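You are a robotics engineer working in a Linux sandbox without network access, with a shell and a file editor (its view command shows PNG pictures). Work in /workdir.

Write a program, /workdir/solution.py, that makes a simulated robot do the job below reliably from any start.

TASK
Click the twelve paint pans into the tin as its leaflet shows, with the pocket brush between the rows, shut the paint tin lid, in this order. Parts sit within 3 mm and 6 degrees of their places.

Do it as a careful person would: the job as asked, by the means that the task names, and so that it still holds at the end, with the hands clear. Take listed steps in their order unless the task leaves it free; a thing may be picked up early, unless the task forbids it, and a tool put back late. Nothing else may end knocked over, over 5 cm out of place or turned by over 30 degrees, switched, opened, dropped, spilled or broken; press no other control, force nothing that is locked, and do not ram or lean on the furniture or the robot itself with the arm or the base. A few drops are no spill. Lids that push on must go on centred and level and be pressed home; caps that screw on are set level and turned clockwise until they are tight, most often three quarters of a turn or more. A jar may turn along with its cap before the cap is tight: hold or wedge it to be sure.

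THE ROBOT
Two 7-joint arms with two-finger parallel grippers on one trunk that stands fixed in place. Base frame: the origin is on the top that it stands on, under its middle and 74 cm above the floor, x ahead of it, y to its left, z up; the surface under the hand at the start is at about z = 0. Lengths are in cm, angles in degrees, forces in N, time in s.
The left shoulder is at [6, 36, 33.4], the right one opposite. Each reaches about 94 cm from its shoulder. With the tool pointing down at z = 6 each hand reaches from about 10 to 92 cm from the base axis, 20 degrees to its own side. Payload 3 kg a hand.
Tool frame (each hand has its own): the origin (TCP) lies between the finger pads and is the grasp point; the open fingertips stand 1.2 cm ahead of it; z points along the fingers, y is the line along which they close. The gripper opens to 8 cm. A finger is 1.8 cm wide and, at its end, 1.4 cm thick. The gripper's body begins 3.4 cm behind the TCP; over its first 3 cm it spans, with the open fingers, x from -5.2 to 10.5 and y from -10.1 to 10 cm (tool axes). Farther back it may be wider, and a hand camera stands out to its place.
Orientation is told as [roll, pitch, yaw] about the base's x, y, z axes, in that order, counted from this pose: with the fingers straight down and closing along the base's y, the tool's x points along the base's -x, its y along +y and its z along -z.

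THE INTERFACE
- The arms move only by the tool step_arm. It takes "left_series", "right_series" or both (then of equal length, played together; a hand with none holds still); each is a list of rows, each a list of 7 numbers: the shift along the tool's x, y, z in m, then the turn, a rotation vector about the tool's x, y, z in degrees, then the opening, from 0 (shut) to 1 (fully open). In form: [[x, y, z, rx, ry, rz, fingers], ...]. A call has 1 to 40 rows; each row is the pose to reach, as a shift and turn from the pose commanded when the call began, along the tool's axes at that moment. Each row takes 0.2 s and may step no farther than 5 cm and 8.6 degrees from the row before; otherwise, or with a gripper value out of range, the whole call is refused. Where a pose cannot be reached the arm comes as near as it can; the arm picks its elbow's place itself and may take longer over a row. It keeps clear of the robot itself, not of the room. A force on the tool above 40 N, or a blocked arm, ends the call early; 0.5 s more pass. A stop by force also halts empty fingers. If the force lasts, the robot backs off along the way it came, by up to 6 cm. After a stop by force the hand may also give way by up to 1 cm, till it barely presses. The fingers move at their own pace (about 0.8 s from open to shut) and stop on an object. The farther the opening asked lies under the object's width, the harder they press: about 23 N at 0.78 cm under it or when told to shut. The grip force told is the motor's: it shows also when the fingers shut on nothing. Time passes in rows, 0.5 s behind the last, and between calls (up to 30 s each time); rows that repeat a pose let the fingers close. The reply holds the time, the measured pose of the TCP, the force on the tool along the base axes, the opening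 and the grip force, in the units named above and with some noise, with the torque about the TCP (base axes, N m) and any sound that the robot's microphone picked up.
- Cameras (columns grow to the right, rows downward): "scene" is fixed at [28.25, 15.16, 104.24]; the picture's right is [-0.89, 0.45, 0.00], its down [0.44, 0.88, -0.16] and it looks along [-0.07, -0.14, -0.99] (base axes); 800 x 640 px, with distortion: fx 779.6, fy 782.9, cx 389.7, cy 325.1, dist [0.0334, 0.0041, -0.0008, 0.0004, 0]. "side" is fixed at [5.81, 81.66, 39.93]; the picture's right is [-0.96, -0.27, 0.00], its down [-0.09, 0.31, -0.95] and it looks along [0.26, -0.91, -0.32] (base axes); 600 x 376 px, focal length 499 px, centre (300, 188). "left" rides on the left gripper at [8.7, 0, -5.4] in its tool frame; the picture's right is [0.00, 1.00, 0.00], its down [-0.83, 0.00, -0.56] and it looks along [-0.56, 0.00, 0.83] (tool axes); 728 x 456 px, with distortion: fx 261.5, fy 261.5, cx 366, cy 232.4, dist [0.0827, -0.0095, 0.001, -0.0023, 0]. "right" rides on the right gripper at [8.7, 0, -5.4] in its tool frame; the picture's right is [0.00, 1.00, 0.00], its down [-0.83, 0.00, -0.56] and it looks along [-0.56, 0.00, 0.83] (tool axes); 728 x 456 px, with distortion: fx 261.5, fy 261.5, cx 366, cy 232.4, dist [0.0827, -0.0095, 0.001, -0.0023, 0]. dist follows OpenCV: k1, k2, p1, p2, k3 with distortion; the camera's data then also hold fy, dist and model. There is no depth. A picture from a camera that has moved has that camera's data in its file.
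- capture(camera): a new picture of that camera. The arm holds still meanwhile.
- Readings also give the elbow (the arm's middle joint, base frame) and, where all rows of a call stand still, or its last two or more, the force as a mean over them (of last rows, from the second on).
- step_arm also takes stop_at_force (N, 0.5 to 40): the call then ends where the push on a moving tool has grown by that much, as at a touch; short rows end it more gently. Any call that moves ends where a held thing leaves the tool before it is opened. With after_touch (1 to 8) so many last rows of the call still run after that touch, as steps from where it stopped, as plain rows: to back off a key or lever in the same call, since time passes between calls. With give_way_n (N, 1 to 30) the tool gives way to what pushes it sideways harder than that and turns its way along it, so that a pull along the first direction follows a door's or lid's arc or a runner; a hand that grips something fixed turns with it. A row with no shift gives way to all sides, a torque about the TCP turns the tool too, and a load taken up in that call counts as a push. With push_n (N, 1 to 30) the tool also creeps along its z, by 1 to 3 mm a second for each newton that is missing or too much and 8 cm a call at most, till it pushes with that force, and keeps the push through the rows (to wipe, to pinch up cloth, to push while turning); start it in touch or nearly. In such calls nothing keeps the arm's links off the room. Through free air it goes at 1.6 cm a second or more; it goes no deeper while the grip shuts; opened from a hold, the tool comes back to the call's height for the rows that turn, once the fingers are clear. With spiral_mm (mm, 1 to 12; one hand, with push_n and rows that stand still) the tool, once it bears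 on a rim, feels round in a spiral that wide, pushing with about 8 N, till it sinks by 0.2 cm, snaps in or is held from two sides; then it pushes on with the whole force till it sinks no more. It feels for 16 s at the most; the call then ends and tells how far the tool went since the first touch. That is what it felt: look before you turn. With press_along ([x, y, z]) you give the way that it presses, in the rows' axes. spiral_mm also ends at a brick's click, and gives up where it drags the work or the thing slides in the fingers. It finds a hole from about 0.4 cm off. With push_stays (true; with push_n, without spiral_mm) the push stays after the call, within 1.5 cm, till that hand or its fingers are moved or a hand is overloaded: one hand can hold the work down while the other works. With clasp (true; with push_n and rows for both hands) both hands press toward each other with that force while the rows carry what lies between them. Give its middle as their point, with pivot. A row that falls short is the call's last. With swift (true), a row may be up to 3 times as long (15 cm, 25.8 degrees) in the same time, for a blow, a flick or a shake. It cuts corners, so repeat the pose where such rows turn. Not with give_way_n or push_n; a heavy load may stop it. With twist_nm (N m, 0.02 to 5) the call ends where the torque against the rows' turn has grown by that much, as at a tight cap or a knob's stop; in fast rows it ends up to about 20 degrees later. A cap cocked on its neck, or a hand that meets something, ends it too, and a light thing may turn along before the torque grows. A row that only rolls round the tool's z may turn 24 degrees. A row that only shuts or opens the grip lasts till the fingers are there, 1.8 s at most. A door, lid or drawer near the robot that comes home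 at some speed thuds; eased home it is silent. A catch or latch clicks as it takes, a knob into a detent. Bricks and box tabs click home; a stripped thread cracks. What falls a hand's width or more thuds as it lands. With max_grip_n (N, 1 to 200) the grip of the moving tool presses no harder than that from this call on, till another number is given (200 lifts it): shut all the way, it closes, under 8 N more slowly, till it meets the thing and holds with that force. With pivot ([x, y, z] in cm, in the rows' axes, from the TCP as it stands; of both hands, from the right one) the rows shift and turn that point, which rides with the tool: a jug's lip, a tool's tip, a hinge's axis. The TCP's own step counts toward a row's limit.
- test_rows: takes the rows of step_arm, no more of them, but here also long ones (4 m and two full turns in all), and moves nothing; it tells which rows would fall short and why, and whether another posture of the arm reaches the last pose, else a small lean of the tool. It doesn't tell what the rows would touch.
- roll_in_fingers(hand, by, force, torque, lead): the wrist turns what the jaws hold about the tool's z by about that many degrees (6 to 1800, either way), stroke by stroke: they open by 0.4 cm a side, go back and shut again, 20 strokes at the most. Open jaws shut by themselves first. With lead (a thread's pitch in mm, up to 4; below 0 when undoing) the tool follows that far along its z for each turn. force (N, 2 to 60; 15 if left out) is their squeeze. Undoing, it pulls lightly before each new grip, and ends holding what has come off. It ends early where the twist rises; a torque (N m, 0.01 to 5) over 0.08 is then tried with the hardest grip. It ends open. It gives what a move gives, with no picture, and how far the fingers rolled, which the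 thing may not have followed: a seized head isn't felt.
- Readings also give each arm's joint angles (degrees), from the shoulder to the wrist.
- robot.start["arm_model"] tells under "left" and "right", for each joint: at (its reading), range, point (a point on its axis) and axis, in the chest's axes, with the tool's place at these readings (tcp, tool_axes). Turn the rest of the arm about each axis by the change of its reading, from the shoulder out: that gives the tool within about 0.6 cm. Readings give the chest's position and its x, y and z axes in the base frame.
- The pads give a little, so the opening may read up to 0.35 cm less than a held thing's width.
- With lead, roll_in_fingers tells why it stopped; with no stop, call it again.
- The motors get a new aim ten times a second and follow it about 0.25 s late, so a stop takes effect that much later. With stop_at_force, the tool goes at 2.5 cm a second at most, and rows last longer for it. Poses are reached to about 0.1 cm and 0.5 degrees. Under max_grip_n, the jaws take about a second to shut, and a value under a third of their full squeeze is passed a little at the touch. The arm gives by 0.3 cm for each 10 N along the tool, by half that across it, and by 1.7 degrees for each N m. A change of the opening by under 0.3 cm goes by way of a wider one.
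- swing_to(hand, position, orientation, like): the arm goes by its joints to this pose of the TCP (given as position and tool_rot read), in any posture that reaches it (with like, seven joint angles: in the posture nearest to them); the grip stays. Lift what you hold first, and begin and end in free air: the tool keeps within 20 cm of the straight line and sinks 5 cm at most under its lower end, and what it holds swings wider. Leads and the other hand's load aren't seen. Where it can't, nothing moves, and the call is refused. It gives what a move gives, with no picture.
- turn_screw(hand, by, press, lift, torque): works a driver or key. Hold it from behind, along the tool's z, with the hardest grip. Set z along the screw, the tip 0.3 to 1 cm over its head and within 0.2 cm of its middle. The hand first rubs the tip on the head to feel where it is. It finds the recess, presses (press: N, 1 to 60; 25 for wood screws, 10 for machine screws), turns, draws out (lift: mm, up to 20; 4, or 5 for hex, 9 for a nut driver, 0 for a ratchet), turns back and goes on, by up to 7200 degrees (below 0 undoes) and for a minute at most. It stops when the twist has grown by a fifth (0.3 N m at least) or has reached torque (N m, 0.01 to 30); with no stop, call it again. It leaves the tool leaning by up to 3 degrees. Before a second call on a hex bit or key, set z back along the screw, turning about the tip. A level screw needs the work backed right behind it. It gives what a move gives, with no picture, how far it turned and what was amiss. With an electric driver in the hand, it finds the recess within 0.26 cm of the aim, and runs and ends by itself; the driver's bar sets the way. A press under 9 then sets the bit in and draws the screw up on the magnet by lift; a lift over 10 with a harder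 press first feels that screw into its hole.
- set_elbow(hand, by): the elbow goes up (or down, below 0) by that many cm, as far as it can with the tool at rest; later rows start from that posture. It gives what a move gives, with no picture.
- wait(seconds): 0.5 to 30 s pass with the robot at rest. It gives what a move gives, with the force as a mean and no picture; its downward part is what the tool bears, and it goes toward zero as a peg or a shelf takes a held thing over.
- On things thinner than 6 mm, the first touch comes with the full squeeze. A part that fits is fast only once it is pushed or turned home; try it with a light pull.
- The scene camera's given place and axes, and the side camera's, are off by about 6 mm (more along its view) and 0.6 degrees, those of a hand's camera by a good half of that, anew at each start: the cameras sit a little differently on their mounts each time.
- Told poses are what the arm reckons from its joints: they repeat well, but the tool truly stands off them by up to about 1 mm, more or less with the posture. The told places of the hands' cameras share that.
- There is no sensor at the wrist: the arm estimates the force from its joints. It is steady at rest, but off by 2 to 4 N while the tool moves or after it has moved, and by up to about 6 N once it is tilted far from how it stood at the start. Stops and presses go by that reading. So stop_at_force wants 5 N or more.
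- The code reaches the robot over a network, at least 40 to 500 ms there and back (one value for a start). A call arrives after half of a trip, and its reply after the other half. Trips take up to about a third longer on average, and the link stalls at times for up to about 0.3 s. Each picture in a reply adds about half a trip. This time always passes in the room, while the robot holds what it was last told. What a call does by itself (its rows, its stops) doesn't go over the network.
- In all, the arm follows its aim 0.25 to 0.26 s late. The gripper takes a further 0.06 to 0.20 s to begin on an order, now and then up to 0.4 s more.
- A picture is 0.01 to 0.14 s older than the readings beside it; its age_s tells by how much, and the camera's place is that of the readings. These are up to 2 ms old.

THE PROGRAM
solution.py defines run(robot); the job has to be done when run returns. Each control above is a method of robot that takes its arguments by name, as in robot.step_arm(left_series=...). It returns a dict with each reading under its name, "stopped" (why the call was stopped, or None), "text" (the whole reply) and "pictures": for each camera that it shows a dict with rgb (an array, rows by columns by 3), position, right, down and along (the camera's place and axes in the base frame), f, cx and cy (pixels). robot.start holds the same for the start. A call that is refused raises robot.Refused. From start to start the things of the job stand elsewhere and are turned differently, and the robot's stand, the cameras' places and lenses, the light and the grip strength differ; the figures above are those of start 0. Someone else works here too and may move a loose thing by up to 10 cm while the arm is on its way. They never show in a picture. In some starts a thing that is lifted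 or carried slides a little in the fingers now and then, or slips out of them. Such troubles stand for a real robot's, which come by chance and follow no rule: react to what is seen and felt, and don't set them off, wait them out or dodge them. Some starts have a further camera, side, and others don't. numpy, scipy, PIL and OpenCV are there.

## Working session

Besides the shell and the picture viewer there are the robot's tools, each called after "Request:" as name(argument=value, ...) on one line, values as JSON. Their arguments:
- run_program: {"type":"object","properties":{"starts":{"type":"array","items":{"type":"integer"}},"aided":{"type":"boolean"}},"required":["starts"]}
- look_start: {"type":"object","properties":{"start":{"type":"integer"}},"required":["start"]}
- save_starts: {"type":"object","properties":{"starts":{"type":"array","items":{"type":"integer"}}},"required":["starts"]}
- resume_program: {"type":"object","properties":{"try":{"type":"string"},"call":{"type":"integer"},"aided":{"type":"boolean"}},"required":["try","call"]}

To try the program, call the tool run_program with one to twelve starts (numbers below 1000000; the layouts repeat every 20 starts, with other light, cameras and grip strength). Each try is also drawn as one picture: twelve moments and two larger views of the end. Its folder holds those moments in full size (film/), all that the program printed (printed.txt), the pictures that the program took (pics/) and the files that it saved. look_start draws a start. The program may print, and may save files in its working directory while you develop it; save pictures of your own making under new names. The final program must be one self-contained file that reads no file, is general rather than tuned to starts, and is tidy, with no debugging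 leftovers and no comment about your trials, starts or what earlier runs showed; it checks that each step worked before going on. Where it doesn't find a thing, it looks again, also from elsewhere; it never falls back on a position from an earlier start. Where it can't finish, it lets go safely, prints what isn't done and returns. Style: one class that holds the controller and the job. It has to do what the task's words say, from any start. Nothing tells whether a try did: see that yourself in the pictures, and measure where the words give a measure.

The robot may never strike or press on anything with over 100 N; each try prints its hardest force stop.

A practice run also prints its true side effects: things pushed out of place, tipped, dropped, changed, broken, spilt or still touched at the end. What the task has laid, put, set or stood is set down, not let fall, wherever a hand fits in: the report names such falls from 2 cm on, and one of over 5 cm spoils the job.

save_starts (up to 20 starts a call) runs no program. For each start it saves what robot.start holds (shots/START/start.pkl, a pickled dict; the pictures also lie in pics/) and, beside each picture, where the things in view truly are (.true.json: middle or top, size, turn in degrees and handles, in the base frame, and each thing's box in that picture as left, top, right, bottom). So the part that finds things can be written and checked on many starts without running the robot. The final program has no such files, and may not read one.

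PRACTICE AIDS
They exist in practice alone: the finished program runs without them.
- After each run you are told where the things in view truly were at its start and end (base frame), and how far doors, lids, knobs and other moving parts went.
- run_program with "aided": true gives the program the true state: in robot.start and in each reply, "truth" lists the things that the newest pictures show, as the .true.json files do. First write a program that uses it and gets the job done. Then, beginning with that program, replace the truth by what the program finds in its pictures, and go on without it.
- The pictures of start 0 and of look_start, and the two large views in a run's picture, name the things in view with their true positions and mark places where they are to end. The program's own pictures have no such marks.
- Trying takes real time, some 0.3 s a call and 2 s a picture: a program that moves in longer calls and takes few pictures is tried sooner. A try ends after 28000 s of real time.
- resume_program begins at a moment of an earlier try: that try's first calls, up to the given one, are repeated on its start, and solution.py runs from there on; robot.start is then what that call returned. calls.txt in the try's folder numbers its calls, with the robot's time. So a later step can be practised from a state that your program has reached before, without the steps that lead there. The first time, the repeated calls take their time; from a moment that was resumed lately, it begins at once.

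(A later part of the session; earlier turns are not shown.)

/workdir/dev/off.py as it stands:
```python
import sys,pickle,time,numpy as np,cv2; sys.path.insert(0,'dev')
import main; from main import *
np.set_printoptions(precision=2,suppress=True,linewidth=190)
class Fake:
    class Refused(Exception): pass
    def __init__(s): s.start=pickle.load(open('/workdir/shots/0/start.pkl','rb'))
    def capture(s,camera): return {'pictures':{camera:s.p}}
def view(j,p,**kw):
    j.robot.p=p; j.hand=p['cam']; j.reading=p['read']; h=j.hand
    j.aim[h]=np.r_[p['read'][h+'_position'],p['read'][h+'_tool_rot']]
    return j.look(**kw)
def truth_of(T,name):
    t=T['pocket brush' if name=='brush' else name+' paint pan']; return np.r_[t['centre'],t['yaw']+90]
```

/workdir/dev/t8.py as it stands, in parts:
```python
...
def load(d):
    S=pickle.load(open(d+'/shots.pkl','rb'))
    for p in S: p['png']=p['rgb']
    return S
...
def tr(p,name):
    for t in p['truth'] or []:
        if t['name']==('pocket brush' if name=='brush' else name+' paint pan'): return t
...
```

Request:
run_program(starts=[200,223,245,269,273,298,316,328,342,366,391,419], aided=true)

```text
start 200: the program ran to its end; ended at 502 s after 358 calls; force stops 0; side effects: none; picture: runs/042_start200/film.png
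truly, at the start (base frame, cm): pocket brush middle [35.5, -18.5, 1.3], turned -90.0 degrees; yellow paint pan middle [28.0, -12.0, 1.4], turned -94.0 degrees; orange paint pan middle [18.9, 19.7, 1.4], turned 148.0 degrees; red paint pan middle [20.6, -25.4, 1.4], turned 36.0 degrees; pink paint pan middle [30.0, 26.3, 1.4], turned -38.0 degrees; purple paint pan middle [20.2, 13.1, 1.4], turned -98.0 degrees; blue paint pan middle [28.0, -18.0, 1.4], turned -88.0 degrees; teal paint pan middle [28.0, 21.0, 1.4], turned -89.0 degrees; green paint pan middle [20.0, -12.0, 1.4], turned -97.0 degrees; beige paint pan middle [28.0, 15.0, 1.4], turned -95.0 degrees; brown paint pan middle [28.0, -24.0, 1.4], turned -82.0 degrees; grey paint pan middle [20.0, -16.4, 1.4], turned 169.0 degrees; black paint pan middle [20.0, 27.0, 1.4], turned -86.0 degrees; paint tin lid middle [35.3, 1.5, 6.3], turned to 125.0 degrees (shut 0.0, open 125.0); paint tin leaflet middle [56.7, 0.1, 13.3], turned -91.0 degrees; paint tin drawing board middle [30.0, 1.5, 0.7], turned -90.0 degrees
truly, at the end (base frame, cm): pocket brush middle [25.6, 1.5, 1.7], turned -90.0 degrees; yellow paint pan middle [28.4, 7.1, 1.8], turned 90.0 degrees; orange paint pan middle [28.4, 4.8, 1.8], turned 90.0 degrees; red paint pan middle [28.4, 2.6, 1.8], turned 90.0 degrees; pink paint pan middle [28.4, 0.4, 1.8], turned -89.0 degrees; purple paint pan middle [28.4, -1.8, 1.8], turned -90.0 degrees; blue paint pan middle [28.4, -4.0, 1.8], turned -90.0 degrees; teal paint pan middle [22.8, 7.0, 1.8], turned -90.0 degrees; green paint pan middle [22.8, 4.8, 1.8], turned -90.0 degrees; beige paint pan middle [22.8, 2.6, 1.8], turned -90.0 degrees; brown paint pan middle [22.8, 0.4, 1.8], turned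 -90.0 degrees; grey paint pan middle [22.8, -1.8, 1.8], turned -89.0 degrees; black paint pan middle [22.8, -4.1, 1.8], turned -90.0 degrees; paint tin lid middle [25.5, 1.5, 2.6], turned to -0.0 degrees (shut 0.0, open 125.0); door lever middle [72.2, 76.2, 28.1], turned to -0.0 degrees (shut 0.0, open 40.0)
truly, parts that move: paint tin lid turns from 0 (shut) to 125 (open) degrees: 125 at the start, -0 to 125 on the way, -0 at the end; door lever turns from 0 (shut) to 40 (open) degrees: -0 at the start, -0 to -0 on the way, -0 at the end
#82 home_in failed brown [ 28.11 -24.05   1.35   0.     0.     8.06] None [ 29.8 -17.7   1.4 -61.    0. ]
#140 put yellow l OK seen-exp [ 0.21 -0.03  0.29] ag 0.82 ('true-exp', array([ 0.12, -0.02, -0.  ]), 'yaw 1 tilt 0')
#181 put teal r OK seen-exp [-0.14  0.02 -0.08] ag 0.73 ('true-exp', array([-0.01,  0.06,  0.03]), 'yaw 0 tilt 0')
#340 nudge brush 1 OK [ 25.6   1.5   1.7 -90.    0. ]
 #349 l [23.19, 1.45, 4.65] heard: click
brush [ 25.6   1.5   1.7 -90.    0. ]
The tin is filled and shut.
calls 358 t 501.8

start 223: the program ran to its end; ended at 492 s after 356 calls; force stops 0; side effects: none; picture: runs/042_start223/film.png
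truly, at the start (base frame, cm): pocket brush middle [35.5, -23.5, 1.3], turned -90.0 degrees; yellow paint pan middle [26.4, -16.3, 1.4], turned 99.0 degrees; orange paint pan middle [20.0, 16.0, 1.4], turned -92.0 degrees; red paint pan middle [19.4, -28.0, 1.4], turned 9.0 degrees; pink paint pan middle [28.0, 22.0, 1.4], turned -83.0 degrees; purple paint pan middle [20.0, 10.0, 1.4], turned -98.0 degrees; blue paint pan middle [28.0, -23.0, 1.4], turned -88.0 degrees; teal paint pan middle [28.0, 16.0, 1.4], turned -89.0 degrees; green paint pan middle [19.5, -15.1, 1.4], turned 31.0 degrees; beige paint pan middle [28.0, 10.0, 1.4], turned -95.0 degrees; brown paint pan middle [28.0, -29.0, 1.4], turned -82.0 degrees; grey paint pan middle [20.0, -23.0, 1.4], turned -91.0 degrees; black paint pan middle [18.4, 23.6, 1.4], turned -133.0 degrees; paint tin lid middle [35.3, -3.5, 6.3], turned to 125.0 degrees (shut 0.0, open 125.0); paint tin leaflet middle [57.7, -2.9, 13.3], turned -91.0 degrees; paint tin drawing board middle [30.0, -3.5, 0.7], turned -90.0 degrees
truly, at the end (base frame, cm): pocket brush middle [25.6, -3.5, 1.7], turned -90.0 degrees; yellow paint pan middle [28.4, 2.1, 1.8], turned 90.0 degrees; orange paint pan middle [28.4, -0.2, 1.8], turned -91.0 degrees; red paint pan middle [28.4, -2.4, 1.8], turned 90.0 degrees; pink paint pan middle [28.4, -4.6, 1.8], turned -89.0 degrees; purple paint pan middle [28.4, -6.8, 1.8], turned -90.0 degrees; blue paint pan middle [28.4, -9.0, 1.8], turned -90.0 degrees; teal paint pan middle [22.8, 2.0, 1.8], turned -88.0 degrees; green paint pan middle [22.8, -0.2, 1.8], turned 90.0 degrees; beige paint pan middle [22.8, -2.4, 1.8], turned -89.0 degrees; brown paint pan middle [22.8, -4.6, 1.8],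 turned -90.0 degrees; grey paint pan middle [22.8, -6.8, 1.8], turned -90.0 degrees; black paint pan middle [22.8, -9.1, 1.8], turned 90.0 degrees; paint tin lid middle [25.5, -3.5, 2.6], turned to -0.0 degrees (shut 0.0, open 125.0)
truly, parts that move: paint tin lid turns from 0 (shut) to 125 (open) degrees: 125 at the start, -0 to 125 on the way, -0 at the end
#338 nudge brush 1 OK [ 25.5  -3.5   1.7 -90.    0. ]
 #347 l [23.1, -3.43, 4.62] heard: click
brush [ 25.6  -3.5   1.7 -90.    4. ]
The tin is filled and shut.
calls 356 t 491.6

start 245: the program ran to its end; ended at 584 s after 381 calls; force stops 0; side effects: none; picture: runs/042_start245/film.png
truly, at the start (base frame, cm): pocket brush middle [35.5, -23.5, 1.3], turned -90.0 degrees; yellow paint pan middle [28.0, -17.0, 1.4], turned -94.0 degrees; orange paint pan middle [20.0, 16.0, 1.4], turned -92.0 degrees; red paint pan middle [20.0, -29.0, 1.4], turned -85.0 degrees; pink paint pan middle [28.0, 22.0, 1.4], turned -83.0 degrees; purple paint pan middle [20.0, 10.0, 1.4], turned -98.0 degrees; blue paint pan middle [28.0, -23.0, 1.4], turned -88.0 degrees; teal paint pan middle [28.0, 16.0, 1.4], turned -89.0 degrees; green paint pan middle [18.0, -15.7, 1.4], turned 84.0 degrees; beige paint pan middle [28.0, 10.0, 1.4], turned -95.0 degrees; brown paint pan middle [28.0, -29.0, 1.4], turned -82.0 degrees; grey paint pan middle [18.2, -24.5, 1.4], turned 18.0 degrees; black paint pan middle [19.1, 22.5, 1.4], turned 105.0 degrees; paint tin lid middle [35.3, -3.5, 6.3], turned to 125.0 degrees (shut 0.0, open 125.0); paint tin leaflet middle [57.0, -1.1, 13.3], turned -92.0 degrees; paint tin drawing board middle [30.0, -3.5, 0.7], turned -90.0 degrees
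truly, at the end (base frame, cm): pocket brush middle [25.6, -3.5, 1.7], turned -90.0 degrees; yellow paint pan middle [28.4, 2.0, 1.8], turned 90.0 degrees; orange paint pan middle [28.4, -0.2, 1.8], turned -90.0 degrees; red paint pan middle [28.4, -2.4, 1.8], turned -90.0 degrees; pink paint pan middle [28.4, -4.6, 1.8], turned -90.0 degrees; purple paint pan middle [28.4, -6.8, 1.8], turned -90.0 degrees; blue paint pan middle [28.4, -9.1, 1.8], turned -91.0 degrees; teal paint pan middle [22.8, 2.0, 1.8], turned -90.0 degrees; green paint pan middle [22.8, -0.2, 1.8], turned 90.0 degrees; beige paint pan middle [22.8, -2.4, 1.8], turned -90.0 degrees; brown paint pan middle [22.8, -4.6, 1.8], turned -90.0 degrees; grey paint pan middle [22.8, -6.8, 1.8], turned 91.0 degrees; black paint pan middle [22.8, -9.1, 1.8], turned 90.0 degrees; paint tin lid middle [25.5, -3.5, 2.6], turned to -0.0 degrees (shut 0.0, open 125.0)
truly, parts that move: paint tin lid turns from 0 (shut) to 125 (open) degrees: 125 at the start, -0 to 125 on the way, -0 at the end
#337 put grey l OK seen-exp [ 0.14 -0.12 -0.06] ag 0.27 ('true-exp', array([0.04, 0.04, 0.1 ]), 'yaw -0 tilt 0')
#363 nudge brush 1 OK [ 25.5  -3.5   1.7 -90.    0. ]
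 #372 l [23.18, -3.54, 4.64] heard: click
brush [ 25.6  -3.5   1.7 -90.    3. ]
The tin is filled and shut.
calls 381 t 583.5

start 269: the program ran to its end; ended at 567 s after 388 calls; force stops 0; side effects: none; picture: runs/042_start269/film.png
truly, at the start (base frame, cm): pocket brush middle [35.5, -18.5, 1.3], turned -90.0 degrees; yellow paint pan middle [28.0, -12.0, 1.4], turned -94.0 degrees; orange paint pan middle [18.0, 22.6, 1.4], turned 76.0 degrees; red paint pan middle [20.0, -24.0, 1.4], turned -85.0 degrees; pink paint pan middle [28.0, 27.0, 1.4], turned -83.0 degrees; purple paint pan middle [20.0, 15.0, 1.4], turned -98.0 degrees; blue paint pan middle [26.1, -17.5, 1.4], turned 46.0 degrees; teal paint pan middle [28.0, 21.0, 1.4], turned -89.0 degrees; green paint pan middle [20.0, -12.0, 1.4], turned -97.0 degrees; beige paint pan middle [28.0, 15.0, 1.4], turned -95.0 degrees; brown paint pan middle [28.0, -24.0, 1.4], turned -82.0 degrees; grey paint pan middle [20.0, -18.0, 1.4], turned -91.0 degrees; black paint pan middle [20.0, 27.0, 1.4], turned -86.0 degrees; paint tin lid middle [35.3, 1.5, 6.3], turned to 125.0 degrees (shut 0.0, open 125.0); paint tin leaflet middle [57.3, -2.2, 13.3], turned -91.0 degrees; paint tin drawing board middle [30.0, 1.5, 0.7], turned -90.0 degrees
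truly, at the end (base frame, cm): pocket brush middle [25.6, 1.5, 1.7], turned -90.0 degrees; yellow paint pan middle [28.4, 7.1, 1.8], turned 90.0 degrees; orange paint pan middle [28.4, 4.8, 1.8], turned 90.0 degrees; red paint pan middle [28.4, 2.6, 1.8], turned -90.0 degrees; pink paint pan middle [28.4, 0.4, 1.8], turned -90.0 degrees; purple paint pan middle [28.4, -1.8, 1.8], turned -90.0 degrees; blue paint pan middle [28.4, -4.0, 1.8], turned 90.0 degrees; teal paint pan middle [22.8, 7.1, 1.8], turned -90.0 degrees; green paint pan middle [22.8, 4.8, 1.8], turned -90.0 degrees; beige paint pan middle [22.8, 2.6, 1.8], turned -91.0 degrees; brown paint pan middle [22.8, 0.4, 1.8], turned -89.0 degrees; grey paint pan middle [22.8, -1.8, 1.8], turned -90.0 degrees; black paint pan middle [22.8, -4.0, 1.8], turned -90.0 degrees; paint tin lid middle [25.5, 1.5, 2.6], turned to -0.0 degrees (shut 0.0, open 125.0)
truly, parts that move: paint tin lid turns from 0 (shut) to 125 (open) degrees: 125 at the start, -0 to 125 on the way, -0 at the end
#101 home_in failed brown [ 28.06 -23.98   1.35   0.     0.     7.8 ] [ 23.08 -20.38   1.35   0.     0.     4.15] [ 22.6 -20.1   1.4 -89.    0. ]
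#105 home_in failed brown [ 23.08 -20.38   1.35   0.     0.     4.15] [ 20.   -18.21   1.35   0.     0.     2.03] [ 19.9 -18.2   1.4 -88.    0. ]
#367 nudge brush 1 OK [ 25.5   1.5   1.7 -90.    0. ]
 #379 l [23.19, 1.52, 4.71] heard: click
brush [ 25.6   1.5   1.7 -90.    3. ]
The tin is filled and shut.
calls 388 t 566.6

start 273: the program ran to its end; ended at 579 s after 406 calls; force stops 0; side effects: none; picture: runs/042_start273/film.png
truly, at the start (base frame, cm): pocket brush middle [35.5, -23.5, 1.3], turned -90.0 degrees; yellow paint pan middle [28.5, -17.9, 1.4], turned 40.0 degrees; orange paint pan middle [20.5, 17.5, 1.4], turned 5.0 degrees; red paint pan middle [20.0, -29.0, 1.4], turned -85.0 degrees; pink paint pan middle [28.0, 22.0, 1.4], turned -83.0 degrees; purple paint pan middle [21.5, 11.1, 1.4], turned 140.0 degrees; blue paint pan middle [28.0, -23.0, 1.4], turned -88.0 degrees; teal paint pan middle [28.0, 16.0, 1.4], turned -89.0 degrees; green paint pan middle [20.0, -17.0, 1.4], turned -97.0 degrees; beige paint pan middle [28.0, 10.0, 1.4], turned -95.0 degrees; brown paint pan middle [28.0, -29.0, 1.4], turned -82.0 degrees; grey paint pan middle [20.0, -23.0, 1.4], turned -91.0 degrees; black paint pan middle [20.0, 22.0, 1.4], turned -86.0 degrees; paint tin lid middle [35.3, -3.5, 6.3], turned to 125.0 degrees (shut 0.0, open 125.0); paint tin leaflet middle [57.2, -5.1, 13.3], turned -88.0 degrees; paint tin drawing board middle [30.0, -3.5, 0.7], turned -90.0 degrees
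truly, at the end (base frame, cm): pocket brush middle [25.6, -3.6, 1.7], turned -90.0 degrees; yellow paint pan middle [28.4, 2.1, 1.8], turned 90.0 degrees; orange paint pan middle [28.4, -0.2, 1.8], turned -90.0 degrees; red paint pan middle [28.4, -2.4, 1.8], turned -90.0 degrees; pink paint pan middle [28.4, -4.6, 1.8], turned -90.0 degrees; purple paint pan middle [28.4, -6.8, 1.8], turned 90.0 degrees; blue paint pan middle [28.4, -9.0, 1.8], turned -90.0 degrees; teal paint pan middle [22.8, 2.1, 1.8], turned -90.0 degrees; green paint pan middle [22.8, -0.2, 1.8], turned -90.0 degrees; beige paint pan middle [22.8, -2.4, 1.8], turned 90.0 degrees; brown paint pan middle [22.8, -4.6, 1.8], turned -90.0 degrees; grey paint pan middle [22.8, -6.8, 1.8], turned -90.0 degrees; black paint pan middle [22.8, -9.0, 1.8], turned -90.0 degrees; paint tin lid middle [25.5, -3.5, 2.6], turned to -0.0 degrees (shut 0.0, open 125.0); door lever middle [72.2, 71.2, 28.1], turned to -0.0 degrees (shut 0.0, open 40.0)
truly, parts that move: paint tin lid turns from 0 (shut) to 125 (open) degrees: 125 at the start, -0 to 125 on the way, -0 at the end; door lever turns from 0 (shut) to 40 (open) degrees: -0 at the start, -0 to -0 on the way, -0 at the end
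#82 home_in failed beige [27.92 10.01  1.35  0.    0.   -4.88] [30.89  9.58  1.35  0.    0.   -3.44] [ 31.8   9.5   1.4 -93.    0. ]
#324 take failed yellow [ 28.43 -17.83   6.19  -0.1   -0.3   15.  ] 4.7
    grip [ 28.39 -17.89   2.22   0.     0.    15.22] span 3.0 opening 4.7 log [(4.25, 4.75, True, [-0.3, -0.1, 0.3]), (2.23, 4.75, True, [1.9, 0.0, 1.2]), (2.22, 3.42, True, [2.1, -0.5, 1.0]), (2.22, 4.7, True, [2.0, -0.5, 0.8]), (6.19, 4.7, True, [0.4, -0.9, -0.8])]
#388 nudge brush 1 OK [ 25.6  -3.6   1.7 -90.    0. ]
 #397 l [23.06, -3.45, 4.65] heard: click
brush [ 25.6  -3.6   1.7 -90.    5. ]
The tin is filled and shut.
calls 406 t 579.2

start 298: the program ran to its end; ended at 520 s after 373 calls; force stops 0; side effects: none; picture: runs/042_start298/film.png
truly, at the start (base frame, cm): pocket brush middle [35.5, -18.5, 1.3], turned -90.0 degrees; yellow paint pan middle [28.0, -12.0, 1.4], turned -94.0 degrees; orange paint pan middle [20.0, 21.0, 1.4], turned -92.0 degrees; red paint pan middle [20.0, -24.0, 1.4], turned -85.0 degrees; pink paint pan middle [28.0, 27.0, 1.4], turned -83.0 degrees; purple paint pan middle [20.0, 15.0, 1.4], turned -98.0 degrees; blue paint pan middle [28.8, -19.7, 1.4], turned 114.0 degrees; teal paint pan middle [28.0, 21.0, 1.4], turned -89.0 degrees; green paint pan middle [18.8, -12.6, 1.4], turned 129.0 degrees; beige paint pan middle [28.0, 15.0, 1.4], turned -95.0 degrees; brown paint pan middle [28.0, -24.0, 1.4], turned -82.0 degrees; grey paint pan middle [20.0, -18.0, 1.4], turned -91.0 degrees; black paint pan middle [20.0, 27.0, 1.4], turned -86.0 degrees; paint tin lid middle [35.3, 1.5, 6.3], turned to 125.0 degrees (shut 0.0, open 125.0); paint tin leaflet middle [58.0, 0.0, 13.3], turned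 -91.0 degrees
truly, at the end (base frame, cm): pocket brush middle [25.6, 1.5, 1.7], turned -90.0 degrees; yellow paint pan middle [28.4, 7.1, 1.8], turned 90.0 degrees; orange paint pan middle [28.4, 4.9, 1.8], turned -90.0 degrees; red paint pan middle [28.4, 2.6, 1.8], turned -90.0 degrees; pink paint pan middle [28.4, 0.4, 1.8], turned -90.0 degrees; purple paint pan middle [28.4, -1.8, 1.8], turned -90.0 degrees; blue paint pan middle [28.4, -4.0, 1.8], turned 90.0 degrees; teal paint pan middle [22.8, 7.1, 1.8], turned -90.0 degrees; green paint pan middle [22.8, 4.8, 1.8], turned -90.0 degrees; beige paint pan middle [22.8, 2.6, 1.8], turned -90.0 degrees; brown paint pan middle [22.8, 0.4, 1.8], turned -90.0 degrees; grey paint pan middle [22.8, -1.8, 1.8], turned -90.0 degrees; black paint pan middle [22.8, -4.0, 1.8], turned -90.0 degrees; paint tin lid middle [25.5, 1.5, 2.6], turned to -0.0 degrees (shut 0.0, open 125.0); door lever middle [72.2, 76.2, 28.1], turned to -0.0 degrees (shut 0.0, open 40.0)
truly, parts that move: paint tin lid turns from 0 (shut) to 125 (open) degrees: 125 at the start, -0 to 125 on the way, -0 at the end; door lever turns from 0 (shut) to 40 (open) degrees: -0 at the start, -0 to -0 on the way, -0 at the end
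#79 put grey l OK seen-exp [-0.05 -0.13 -0.04] ag 0.30 ('true-exp', array([ 0.13,  0.02, -0.02]), 'yaw -0 tilt 0')
#119 put yellow l OK seen-exp [-0.14 -0.1  -0.18] ag 0.77 ('true-exp', array([0.03, 0.01, 0.05]), 'yaw 0 tilt 1')
#352 nudge brush 1 OK [ 25.5   1.5   1.7 -90.    0. ]
 #364 l [23.15, 1.52, 4.76] heard: click
brush [ 25.6   1.5   1.7 -90.    4. ]
The tin is filled and shut.
calls 373 t 520.5

start 316: the program ran to its end; ended at 635 s after 386 calls; force stops 0; side effects: none; picture: runs/042_start316/film.png
truly, at the start (base frame, cm): pocket brush middle [40.5, -33.5, 1.3], turned -90.0 degrees; yellow paint pan middle [33.0, -27.0, 1.4], turned -94.0 degrees; orange paint pan middle [25.0, 6.0, 1.4], turned -92.0 degrees; red paint pan middle [26.8, -39.9, 1.4], turned -152.0 degrees; pink paint pan middle [32.6, 10.4, 1.4], turned 152.0 degrees; purple paint pan middle [25.0, 0.0, 1.4], turned -98.0 degrees; blue paint pan middle [33.0, -33.0, 1.4], turned -88.0 degrees; teal paint pan middle [33.0, 6.0, 1.4], turned -89.0 degrees; green paint pan middle [25.0, -27.0, 1.4], turned -97.0 degrees; beige paint pan middle [33.0, 0.0, 1.4], turned -95.0 degrees; brown paint pan middle [33.0, -39.0, 1.4], turned -82.0 degrees; grey paint pan middle [25.0, -33.0, 1.4], turned -91.0 degrees; black paint pan middle [25.0, 12.0, 1.4], turned -86.0 degrees; paint tin lid middle [40.3, -13.5, 6.3], turned to 125.0 degrees (shut 0.0, open 125.0); paint tin leaflet middle [62.8, -6.8, 13.3], turned -90.0 degrees; paint tin drawing board middle [35.0, -13.5, 0.7], turned -90.0 degrees
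truly, at the end (base frame, cm): pocket brush middle [30.6, -13.6, 1.7], turned -90.0 degrees; yellow paint pan middle [33.4, -8.0, 1.8], turned 91.0 degrees; orange paint pan middle [33.4, -10.2, 1.8], turned -90.0 degrees; red paint pan middle [33.4, -12.4, 1.8], turned -91.0 degrees; pink paint pan middle [33.4, -14.6, 1.8], turned 90.0 degrees; purple paint pan middle [33.4, -16.8, 1.8], turned -90.0 degrees; blue paint pan middle [33.4, -19.1, 1.8], turned -90.0 degrees; teal paint pan middle [27.8, -8.0, 1.8], turned -90.0 degrees; green paint pan middle [27.8, -10.2, 1.8], turned -90.0 degrees; beige paint pan middle [27.8, -12.4, 1.8], turned -90.0 degrees; brown paint pan middle [27.8, -14.6, 1.8], turned -90.0 degrees; grey paint pan middle [27.8, -16.8, 1.8], turned -90.0 degrees; black paint pan middle [27.8, -19.1, 1.8], turned -92.0 degrees; paint tin lid middle [30.5, -13.5, 2.6], turned to -0.0 degrees (shut 0.0, open 125.0)
truly, parts that move: paint tin lid turns from 0 (shut) to 125 (open) degrees: 125 at the start, -0 to 125 on the way, -0 at the end
#220 home_in failed black [25.06 12.03  1.35  0.    0.    3.93] [23.    6.83  1.35  0.    0.   20.48] [ 23.    6.9   1.4 -70.    0. ]
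#362 nudge brush 1 OK [ 30.6 -13.6   1.7 -90.    0. ]
 #377 l [28.14, -13.58, 4.59] heard: click
brush [ 30.6 -13.6   1.7 -90.    1. ]
The tin is filled and shut.
calls 386 t 634.5

start 328: the program ran to its end; ended at 564 s after 357 calls; force stops 0; side effects: none; picture: runs/042_start328/film.png
truly, at the start (base frame, cm): pocket brush middle [40.5, -28.5, 1.3], turned -90.0 degrees; yellow paint pan middle [33.0, -22.0, 1.4], turned -94.0 degrees; orange paint pan middle [25.0, 11.0, 1.4], turned -92.0 degrees; red paint pan middle [25.0, -34.0, 1.4], turned -85.0 degrees; pink paint pan middle [34.5, 15.5, 1.4], turned -65.0 degrees; purple paint pan middle [26.8, 4.7, 1.4], turned -156.0 degrees; blue paint pan middle [33.0, -28.0, 1.4], turned -88.0 degrees; teal paint pan middle [34.3, 9.7, 1.4], turned 6.0 degrees; green paint pan middle [25.0, -22.0, 1.4], turned -97.0 degrees; beige paint pan middle [33.0, 5.0, 1.4], turned -95.0 degrees; brown paint pan middle [34.9, -35.4, 1.4], turned 156.0 degrees; grey paint pan middle [25.0, -28.0, 1.4], turned -91.0 degrees; black paint pan middle [26.3, 16.8, 1.4], turned -19.0 degrees; paint tin lid middle [40.3, -8.5, 6.3], turned to 125.0 degrees (shut 0.0, open 125.0); paint tin leaflet middle [62.0, -8.5, 13.3], turned -90.0 degrees; paint tin drawing board middle [35.0, -8.5, 0.7], turned -90.0 degrees
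truly, at the end (base frame, cm): pocket brush middle [30.6, -8.6, 1.7], turned -90.0 degrees; yellow paint pan middle [33.4, -3.0, 1.8], turned 90.0 degrees; orange paint pan middle [33.4, -5.2, 1.8], turned 89.0 degrees; red paint pan middle [33.4, -7.4, 1.8], turned 92.0 degrees; pink paint pan middle [33.4, -9.6, 1.8], turned -90.0 degrees; purple paint pan middle [33.4, -11.9, 1.8], turned -90.0 degrees; blue paint pan middle [33.4, -14.1, 1.8], turned -90.0 degrees; teal paint pan middle [27.8, -3.0, 1.8], turned 90.0 degrees; green paint pan middle [27.8, -5.2, 1.8], turned -90.0 degrees; beige paint pan middle [27.8, -7.4, 1.8], turned -90.0 degrees; brown paint pan middle [27.8, -9.6, 1.8], turned -90.0 degrees; grey paint pan middle [27.8, -11.9, 1.8], turned -90.0 degrees; black paint pan middle [27.8, -14.1, 1.8], turned 90.0 degrees; paint tin lid middle [30.5, -8.5, 2.6], turned to -0.0 degrees (shut 0.0, open 125.0); door lever middle [77.2, 66.2, 28.1], turned to -0.0 degrees (shut 0.0, open 40.0)
truly, parts that move: paint tin lid turns from 0 (shut) to 125 (open) degrees: 125 at the start, -0 to 125 on the way, -0 at the end; door lever turns from 0 (shut) to 40 (open) degrees: -0 at the start, -0 to -0 on the way, -0 at the end
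#163 put teal l OK seen-exp [-0.37 -0.06  0.02] ag 0.80 ('true-exp', array([-0.09, -0.05, -0.14]), 'yaw 0 tilt 1')
#207 home_in failed orange [24.95 10.96  1.35  0.    0.   -1.89] [30.78 13.88  1.35  0.    0.   -9.74] [  30.8   13.9    1.4 -100.     0. ]
#235 home_in failed black [28.17 16.04  1.64 10.19  7.54 81.28] [26.26 16.84  1.35  0.    0.   71.06] [ 26.3  16.8   1.4 -19.    0. ]
#339 nudge brush 1 OK [ 30.6  -8.6   1.7 -90.    0. ]
 #348 l [28.13, -8.59, 4.67] heard: click
brush [ 30.6  -8.6   1.7 -90.    1. ]
The tin is filled and shut.
calls 357 t 563.9

start 342: the program ran to its end; ended at 543 s after 358 calls; force stops 0; side effects: none; picture: runs/042_start342/film.png
truly, at the start (base frame, cm): pocket brush middle [42.0, -25.1, 1.3], turned -22.0 degrees; yellow paint pan middle [34.8, -16.7, 1.4], turned -179.0 degrees; orange paint pan middle [25.0, 16.0, 1.4], turned -92.0 degrees; red paint pan middle [25.2, -27.8, 1.4], turned 87.0 degrees; pink paint pan middle [33.0, 22.0, 1.4], turned -83.0 degrees; purple paint pan middle [25.7, 8.2, 1.4], turned -154.0 degrees; blue paint pan middle [33.0, -23.0, 1.4], turned -88.0 degrees; teal paint pan middle [33.0, 16.0, 1.4], turned -89.0 degrees; green paint pan middle [25.0, -17.0, 1.4], turned -97.0 degrees; beige paint pan middle [33.0, 10.0, 1.4], turned -95.0 degrees; brown paint pan middle [33.0, -29.0, 1.4], turned -82.0 degrees; grey paint pan middle [25.0, -23.0, 1.4], turned -91.0 degrees; black paint pan middle [25.7, 20.8, 1.4], turned -56.0 degrees; paint tin lid middle [40.3, -3.5, 6.3], turned to 125.0 degrees (shut 0.0, open 125.0); paint tin leaflet middle [62.5, -1.1, 13.3], turned -93.0 degrees; paint tin drawing board middle [35.0, -3.5, 0.7], turned -90.0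 degrees
truly, at the end (base frame, cm): pocket brush middle [30.6, -3.7, 1.7], turned -89.0 degrees; yellow paint pan middle [33.4, 2.0, 1.8], turned -90.0 degrees; orange paint pan middle [33.4, -0.2, 1.8], turned -91.0 degrees; red paint pan middle [33.4, -2.4, 1.8], turned 90.0 degrees; pink paint pan middle [33.4, -4.6, 1.8], turned -90.0 degrees; purple paint pan middle [33.4, -6.9, 1.8], turned -92.0 degrees; blue paint pan middle [33.4, -9.1, 1.8], turned -90.0 degrees; teal paint pan middle [27.8, 2.0, 1.8], turned -90.0 degrees; green paint pan middle [27.8, -0.2, 1.8], turned -90.0 degrees; beige paint pan middle [27.8, -2.4, 1.8], turned -90.0 degrees; brown paint pan middle [27.8, -4.6, 1.8], turned -90.0 degrees; grey paint pan middle [27.8, -6.9, 1.8], turned -90.0 degrees; black paint pan middle [27.8, -9.1, 1.8], turned -90.0 degrees; paint tin lid middle [30.5, -3.5, 2.6], turned to -0.0 degrees (shut 0.0, open 125.0)
truly, parts that move: paint tin lid turns from 0 (shut) to 125 (open) degrees: 125 at the start, -0 to 125 on the way, -0 at the end
#79 put grey l OK seen-exp [-0.13 -0.   -0.1 ] ag 0.18 ('true-exp', array([-0.04, -0.1 , -0.04]), 'yaw -0 tilt 0')
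#302 take failed brush [ 41.91 -25.11   6.46   0.1    0.   158.1 ] 2.2
    grip [ 41.95 -25.06   2.3    0.     0.   158.07] span 1.0 opening 2.2 log [(14.04, 4.2, True, [-0.1, -2.5, -1.9]), (6.34, 4.2, True, [0.7, -1.7, -1.8]), (4.27, 2.2, True, [-0.5, -0.9, -2.4]), (2.48, 2.2, False, [0.1, -0.1, -1.2]), (6.46, 2.2, True, [0.7, -0.8, -1.5])]
#337 nudge brush 1 OK [ 30.5  -3.7   1.7 -89.    0. ]
 #349 l [28.08, -3.48, 4.73] heard: click
brush [ 30.6  -3.7   1.7 -89.    1. ]
The tin is filled and shut.
calls 358 t 543.2

start 366: the program ran to its end; ended at 487 s after 330 calls; force stops 0; side effects: none; picture: runs/042_start366/film.png
truly, at the start (base frame, cm): pocket brush middle [40.5, -18.5, 1.3], turned -90.0 degrees; yellow paint pan middle [33.0, -12.0, 1.4], turned -94.0 degrees; orange paint pan middle [25.7, 19.4, 1.4], turned 150.0 degrees; red paint pan middle [25.5, -25.6, 1.4], turned -99.0 degrees; pink paint pan middle [33.0, 27.0, 1.4], turned -83.0 degrees; purple paint pan middle [25.0, 15.0, 1.4], turned -98.0 degrees; blue paint pan middle [33.0, -18.0, 1.4], turned -88.0 degrees; teal paint pan middle [33.0, 21.0, 1.4], turned -89.0 degrees; green paint pan middle [25.3, -10.6, 1.4], turned 1.0 degrees; beige paint pan middle [33.0, 15.0, 1.4], turned -95.0 degrees; brown paint pan middle [34.4, -25.2, 1.4], turned 18.0 degrees; grey paint pan middle [25.0, -18.0, 1.4], turned -91.0 degrees; black paint pan middle [25.0, 27.0, 1.4], turned -86.0 degrees; paint tin lid middle [40.3, 1.5, 6.3], turned to 125.0 degrees (shut 0.0, open 125.0); paint tin leaflet middle [63.0, 5.7, 13.3], turned -90.0 degrees
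truly, at the end (base frame, cm): pocket brush middle [30.5, 1.4, 1.7], turned -90.0 degrees; yellow paint pan middle [33.4, 7.0, 1.8], turned 90.0 degrees; orange paint pan middle [33.4, 4.8, 1.8], turned 91.0 degrees; red paint pan middle [33.4, 2.6, 1.8], turned -90.0 degrees; pink paint pan middle [33.4, 0.4, 1.8], turned -90.0 degrees; purple paint pan middle [33.4, -1.8, 1.8], turned -90.0 degrees; blue paint pan middle [33.4, -4.1, 1.8], turned -90.0 degrees; teal paint pan middle [27.8, 7.0, 1.8], turned -90.0 degrees; green paint pan middle [27.8, 4.8, 1.8], turned 90.0 degrees; beige paint pan middle [27.8, 2.6, 1.8], turned -90.0 degrees; brown paint pan middle [27.8, 0.4, 1.8], turned 90.0 degrees; grey paint pan middle [27.8, -1.8, 1.8], turned -90.0 degrees; black paint pan middle [27.8, -4.1, 1.8], turned -89.0 degrees; paint tin lid middle [30.5, 1.5, 2.6], turned to -0.0 degrees (shut 0.0, open 125.0); door lever middle [77.2, 76.1, 28.1], turned to -0.0 degrees (shut 0.0, open 40.0)
truly, parts that move: paint tin lid turns from 0 (shut) to 125 (open) degrees: 125 at the start, -0 to 125 on the way, -0 at the end; door lever turns from 0 (shut) to 40 (open) degrees: -0 at the start, -0 to -0 on the way, -0 at the end
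#77 put grey l OK seen-exp [-0.12 -0.04 -0.06] ag 0.23 ('true-exp', array([-0.02, -0.04, -0.02]), 'yaw 1 tilt 0')
#310 nudge brush 1 OK [ 30.5   1.4   1.7 -90.    2. ]
 #322 l [28.11, 1.47, 4.75] heard: click
brush [ 30.5   1.4   1.7 -90.    0. ]
The tin is filled and shut.
calls 330 t 486.6

start 391: the program ran to its end; ended at 565 s after 381 calls; force stops 0; side effects: none; picture: runs/042_start391/film.png
truly, at the start (base frame, cm): pocket brush middle [40.5, -23.5, 1.3], turned -90.0 degrees; yellow paint pan middle [33.0, -17.0, 1.4], turned -94.0 degrees; orange paint pan middle [25.0, 16.0, 1.4], turned -92.0 degrees; red paint pan middle [25.0, -29.0, 1.4], turned -85.0 degrees; pink paint pan middle [33.0, 22.0, 1.4], turned -83.0 degrees; purple paint pan middle [25.0, 10.0, 1.4], turned -98.0 degrees; blue paint pan middle [33.0, -23.0, 1.4], turned -88.0 degrees; teal paint pan middle [33.0, 16.0, 1.4], turned -89.0 degrees; green paint pan middle [25.4, -15.8, 1.4], turned -17.0 degrees; beige paint pan middle [31.5, 8.6, 1.4], turned -39.0 degrees; brown paint pan middle [32.8, -27.1, 1.4], turned 47.0 degrees; grey paint pan middle [25.0, -23.0, 1.4], turned -91.0 degrees; black paint pan middle [25.0, 22.0, 1.4], turned -86.0 degrees; paint tin lid middle [40.3, -3.5, 6.3], turned to 125.0 degrees (shut 0.0, open 125.0); paint tin leaflet middle [63.0, -10.8, 13.3], turned -90.0 degrees; paint tin drawing board middle [35.0, -3.5, 0.7], turned -90.0 degrees
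truly, at the end (base frame, cm): pocket brush middle [30.6, -3.6, 1.7], turned -90.0 degrees; yellow paint pan middle [33.4, 2.0, 1.8], turned 89.0 degrees; orange paint pan middle [33.4, -0.2, 1.8], turned -90.0 degrees; red paint pan middle [33.4, -2.4, 1.8], turned -90.0 degrees; pink paint pan middle [33.4, -4.6, 1.8], turned -91.0 degrees; purple paint pan middle [33.4, -6.8, 1.8], turned -90.0 degrees; blue paint pan middle [33.4, -9.1, 1.8], turned 90.0 degrees; teal paint pan middle [27.8, 2.0, 1.8], turned -90.0 degrees; green paint pan middle [27.8, -0.2, 1.8], turned 90.0 degrees; beige paint pan middle [27.8, -2.4, 1.8], turned 90.0 degrees; brown paint pan middle [27.8, -4.6, 1.8], turned 90.0 degrees; grey paint pan middle [27.8, -6.8, 1.8], turned -89.0 degrees; black paint pan middle [27.8, -9.1, 1.8], turned -90.0 degrees; paint tin lid middle [30.5, -3.5, 2.6], turned to -0.0 degrees (shut 0.0, open 125.0)
truly, parts that move: paint tin lid turns from 0 (shut) to 125 (open) degrees: 125 at the start, -0 to 125 on the way, -0 at the end
#138 home_in failed blue [ 32.9  -22.94   1.35   0.     0.     2.02] [ 28.48 -21.09   1.35   0.     0.     1.59] [ 27.6 -20.7   1.4 -84.    0. ]
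#178 put blue l OK seen-exp [-0.14  0.07 -0.14] ag 0.82 ('true-exp', array([-0.06, -0.02, -0.03]), 'yaw 0 tilt 0')
#199 put yellow l OK seen-exp [-0.18  0.03 -0.07] ag 0.73 ('true-exp', array([-0.11,  0.01, -0.08]), 'yaw 0 tilt 0')
#299 put beige l OK seen-exp [-0.13  0.06 -0.4 ] ag 0.36 ('true-exp', array([-0.  , -0.  ,  0.03]), 'yaw -0 tilt 1')
#363 nudge brush 1 OK [ 30.5  -3.6   1.7 -90.   30. ]
 #372 l [28.08, -3.51, 4.68] heard: click
brush [ 30.6  -3.6   1.7 -90.   31. ]
The tin is filled and shut.
calls 381 t 564.5

start 419: the program ran to its end; ended at 701 s after 399 calls; force stops 0; side effects: none; picture: runs/042_start419/film.png
truly, at the start (base frame, cm): pocket brush middle [40.5, -23.5, 1.3], turned -90.0 degrees; yellow paint pan middle [34.8, -17.8, 1.4], turned 55.0 degrees; orange paint pan middle [25.0, 16.0, 1.4], turned -92.0 degrees; red paint pan middle [25.0, -29.0, 1.4], turned -85.0 degrees; pink paint pan middle [33.0, 22.0, 1.4], turned -83.0 degrees; purple paint pan middle [25.0, 10.0, 1.4], turned -98.0 degrees; blue paint pan middle [34.7, -23.8, 1.4], turned 34.0 degrees; teal paint pan middle [33.0, 16.0, 1.4], turned -89.0 degrees; green paint pan middle [25.0, -17.0, 1.4], turned -97.0 degrees; beige paint pan middle [33.0, 10.0, 1.4], turned -95.0 degrees; brown paint pan middle [33.0, -29.0, 1.4], turned -82.0 degrees; grey paint pan middle [25.1, -23.9, 1.4], turned 8.0 degrees; black paint pan middle [25.0, 22.0, 1.4], turned -86.0 degrees; paint tin lid middle [40.3, -3.5, 6.3], turned to 125.0 degrees (shut 0.0, open 125.0); paint tin leaflet middle [62.0, -3.5, 13.3], turned -90.0 degrees; paint tin drawing board middle [35.0, -3.5, 0.7], turned -90.0 degrees
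truly, at the end (base frame, cm): pocket brush middle [30.5, -3.5, 1.7], turned -90.0 degrees; yellow paint pan middle [33.4, 2.0, 1.8], turned 89.0 degrees; orange paint pan middle [33.4, -0.2, 1.8], turned -90.0 degrees; red paint pan middle [33.4, -2.4, 1.8], turned -89.0 degrees; pink paint pan middle [33.4, -4.6, 1.8], turned -90.0 degrees; purple paint pan middle [33.4, -6.9, 1.8], turned -90.0 degrees; blue paint pan middle [33.4, -9.1, 1.8], turned 90.0 degrees; teal paint pan middle [27.8, 2.0, 1.8], turned -90.0 degrees; green paint pan middle [27.8, -0.2, 1.8], turned -90.0 degrees; beige paint pan middle [27.8, -2.4, 1.8], turned -90.0 degrees; brown paint pan middle [27.8, -4.6, 1.8], turned -89.0 degrees; grey paint pan middle [27.8, -6.9, 1.8], turned 91.0 degrees; black paint pan middle [27.8, -9.1, 1.8], turned -89.0 degrees; paint tin lid middle [30.5, -3.5, 2.6], turned to -0.0 degrees (shut 0.0, open 125.0)
truly, parts that move: paint tin lid turns from 0 (shut) to 125 (open) degrees: 125 at the start, -0 to 125 on the way, -0 at the end
#79 put teal l OK seen-exp [0.   0.15 0.2 ] ag 0.77 ('true-exp', array([-0.08, -0.04, -0.03]), 'yaw -0 tilt 1')
#97 put beige l OK seen-exp [0.01 0.19 0.18] ag 0.23 ('true-exp', array([ 0.02, -0.02,  0.03]), 'yaw -0 tilt 1')
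#118 put green l OK seen-exp [-0.    0.16 -0.47] ag 0.43 ('true-exp', array([-0.  , -0.09,  0.01]), 'yaw -1 tilt 0')
#139 put brown l OK seen-exp [-0.09  0.15  0.21] ag 0.52 ('true-exp', array([-0.03, -0.06, -0.01]), 'yaw 0 tilt 0')
#156 put purple l OK seen-exp [ 0.08  0.19 -0.06] ag 0.64 ('true-exp', array([-0.02, -0.07,  0.1 ]), 'yaw 0 tilt 0')
#177 put blue l OK seen-exp [0.14 0.14 0.14] ag 0.93 ('true-exp', array([ 0.1 , -0.09,  0.04]), 'yaw -0 tilt 0')
#198 put grey l OK seen-exp [ 0.14  0.17 -0.01] ag 0.20 ('true-exp', array([ 0.07, -0.04,  0.01]), 'yaw -0 tilt 0')
#245 put black r OK seen-exp [-0.29  0.05  0.1 ] ag 0.68 ('true-exp', array([-0.14, -0.02, -0.21]), 'yaw 1 tilt 0')
#301 put red l OK seen-exp [0.07 0.13 0.5 ] ag 0.45 ('true-exp', array([ 0.02, -0.12,  0.03]), 'yaw 0 tilt 0')
 #314 r [33.64, -21.24, 4.6] stopped in row 1 (right hand): the held thing left the tool; the commanded pose is now the measured one
#314 carry failed yellow [ 33.64 -21.24   4.54  -0.2    0.    60.4 ] 0.0
#354 put yellow l OK seen-exp [0.1  0.13 0.17] ag 0.89 ('true-exp', array([ 0.12, -0.11,  0.05]), 'yaw 0 tilt 0')
#381 nudge brush 1 OK [ 30.5  -3.5   1.7 -90.   30. ]
 #390 l [28.19, -3.23, 4.64] heard: click
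brush [ 30.5  -3.5   1.7 -90.   27. ]
The tin is filled and shut.
calls 399 t 700.5
```

```bash
cd /workdir/dev && python - <<'E'
from t8 import *
import glob
for d in ['../runs/042_start391','../runs/042_start419','../runs/038_start62']:
    S=load(d); last=None; print(d)
    for p in S:
        t=tr(p,'brush')
        if t:
            k=(t['centre'],t['yaw'],t['tilt'])
            if k!=last: print('  ',p['n'],p['by'],p['cam'],p['read'][p['cam']+'_position'],p['read'][p['cam']+'_tool_rot'],k)
            last=k
print(t)
E
grep -h "^brush" ../runs/*/printed.txt | awk '{print $(NF-1)}' | tr '\n' ' '
```

```text
../runs/042_start391
   9 ['find_tin'] right [36.07, -4.99, 25.0] [-0.1, 20.0, 0.0] ([40.5, -23.5, 1.3], -90.0, 0)
   351 ['put_in'] left [29.56, -3.46, 4.63] [-0.1, 0.1, -90.1] ([29.6, -3.5, 3.6], -90.0, 0)
   359 ['search'] left [36.34, -7.45, 13.97] [-0.1, 20.0, -0.1] ([30.5, -3.6, 1.7], -90.0, 26)
   366 ['inspect'] left [35.4, -3.51, 12.98] [0.0, 14.9, 0.4] ([30.5, -3.6, 1.7], -90.0, 30)
../runs/042_start419
   9 ['find_tin'] right [35.94, -5.05, 25.07] [0.1, 20.4, -0.2] ([40.5, -23.5, 1.3], -90.0, 0)
   367 ['put_in'] left [29.48, -3.37, 4.64] [0.1, 0.2, -89.6] ([29.4, -3.6, 3.6], -90.0, 1)
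   377 ['search'] left [36.67, -7.22, 14.0] [-0.2, 19.8, 0.5] ([30.5, -3.5, 1.7], -90.0, 33)
   384 ['inspect'] left [35.52, -3.29, 13.03] [0.1, 15.0, -0.1] ([30.5, -3.5, 1.7], -90.0, 30)
../runs/038_start62
   374 ['search'] right [39.05, -4.08, 14.02] [0.1, 19.9, 0.6] ([42.0, -25.1, 1.3], -22.0, 0)
   547 ['put_in'] left [29.51, -3.42, 4.7] [0.0, 0.1, -90.1] ([29.6, -5.1, 3.6], -90.0, 1)
   556 ['search'] left [36.35, -3.39, 14.02] [0.3, 20.1, -0.2] ([30.5, -3.4, 1.7], -90.0, 79)
   563 ['inspect'] left [35.48, -3.38, 13.07] [0.1, 15.0, 0.1] ([30.5, -3.4, 1.7], -90.0, 81)
{'name': 'pocket brush', 'centre': [30.5, -3.4, 1.7], 'size': [12.0, 1.0, 1.0], 'yaw': -90.0, 'tilt': 81, 'foot_top_z': [1.1, 2.3]}
150. 0. 2. 58. 6. 30. 4. 37. 2. 2. 33. 150. 145. 82. 3. 3. 0. 3. 3. 2. 0. 4. 3. 3. 5. 4. 1. 1. 1. 0. 31. 27. 
```

```bash
cd /workdir && cp dev/main.py solution.py && cmp solution.py runs/040_start119/solution.py && echo "identical to the file of the 20 unaided tries"; grep -n -i -E "truth|pickle|open\(|debug|trial|TODO|imwrite|import (os|sys|time)" solution.py; grep -c "^class " solution.py
```

```text
identical to the file of the 20 unaided tries
290:        def misses(trial):
292:                ((project(view, place(trial[:6], points), trial[6:12]) - found) * normal).sum(1)
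293:                for view, (points, found, normal, _) in zip(views, edges)]) - trial[12]
1
```

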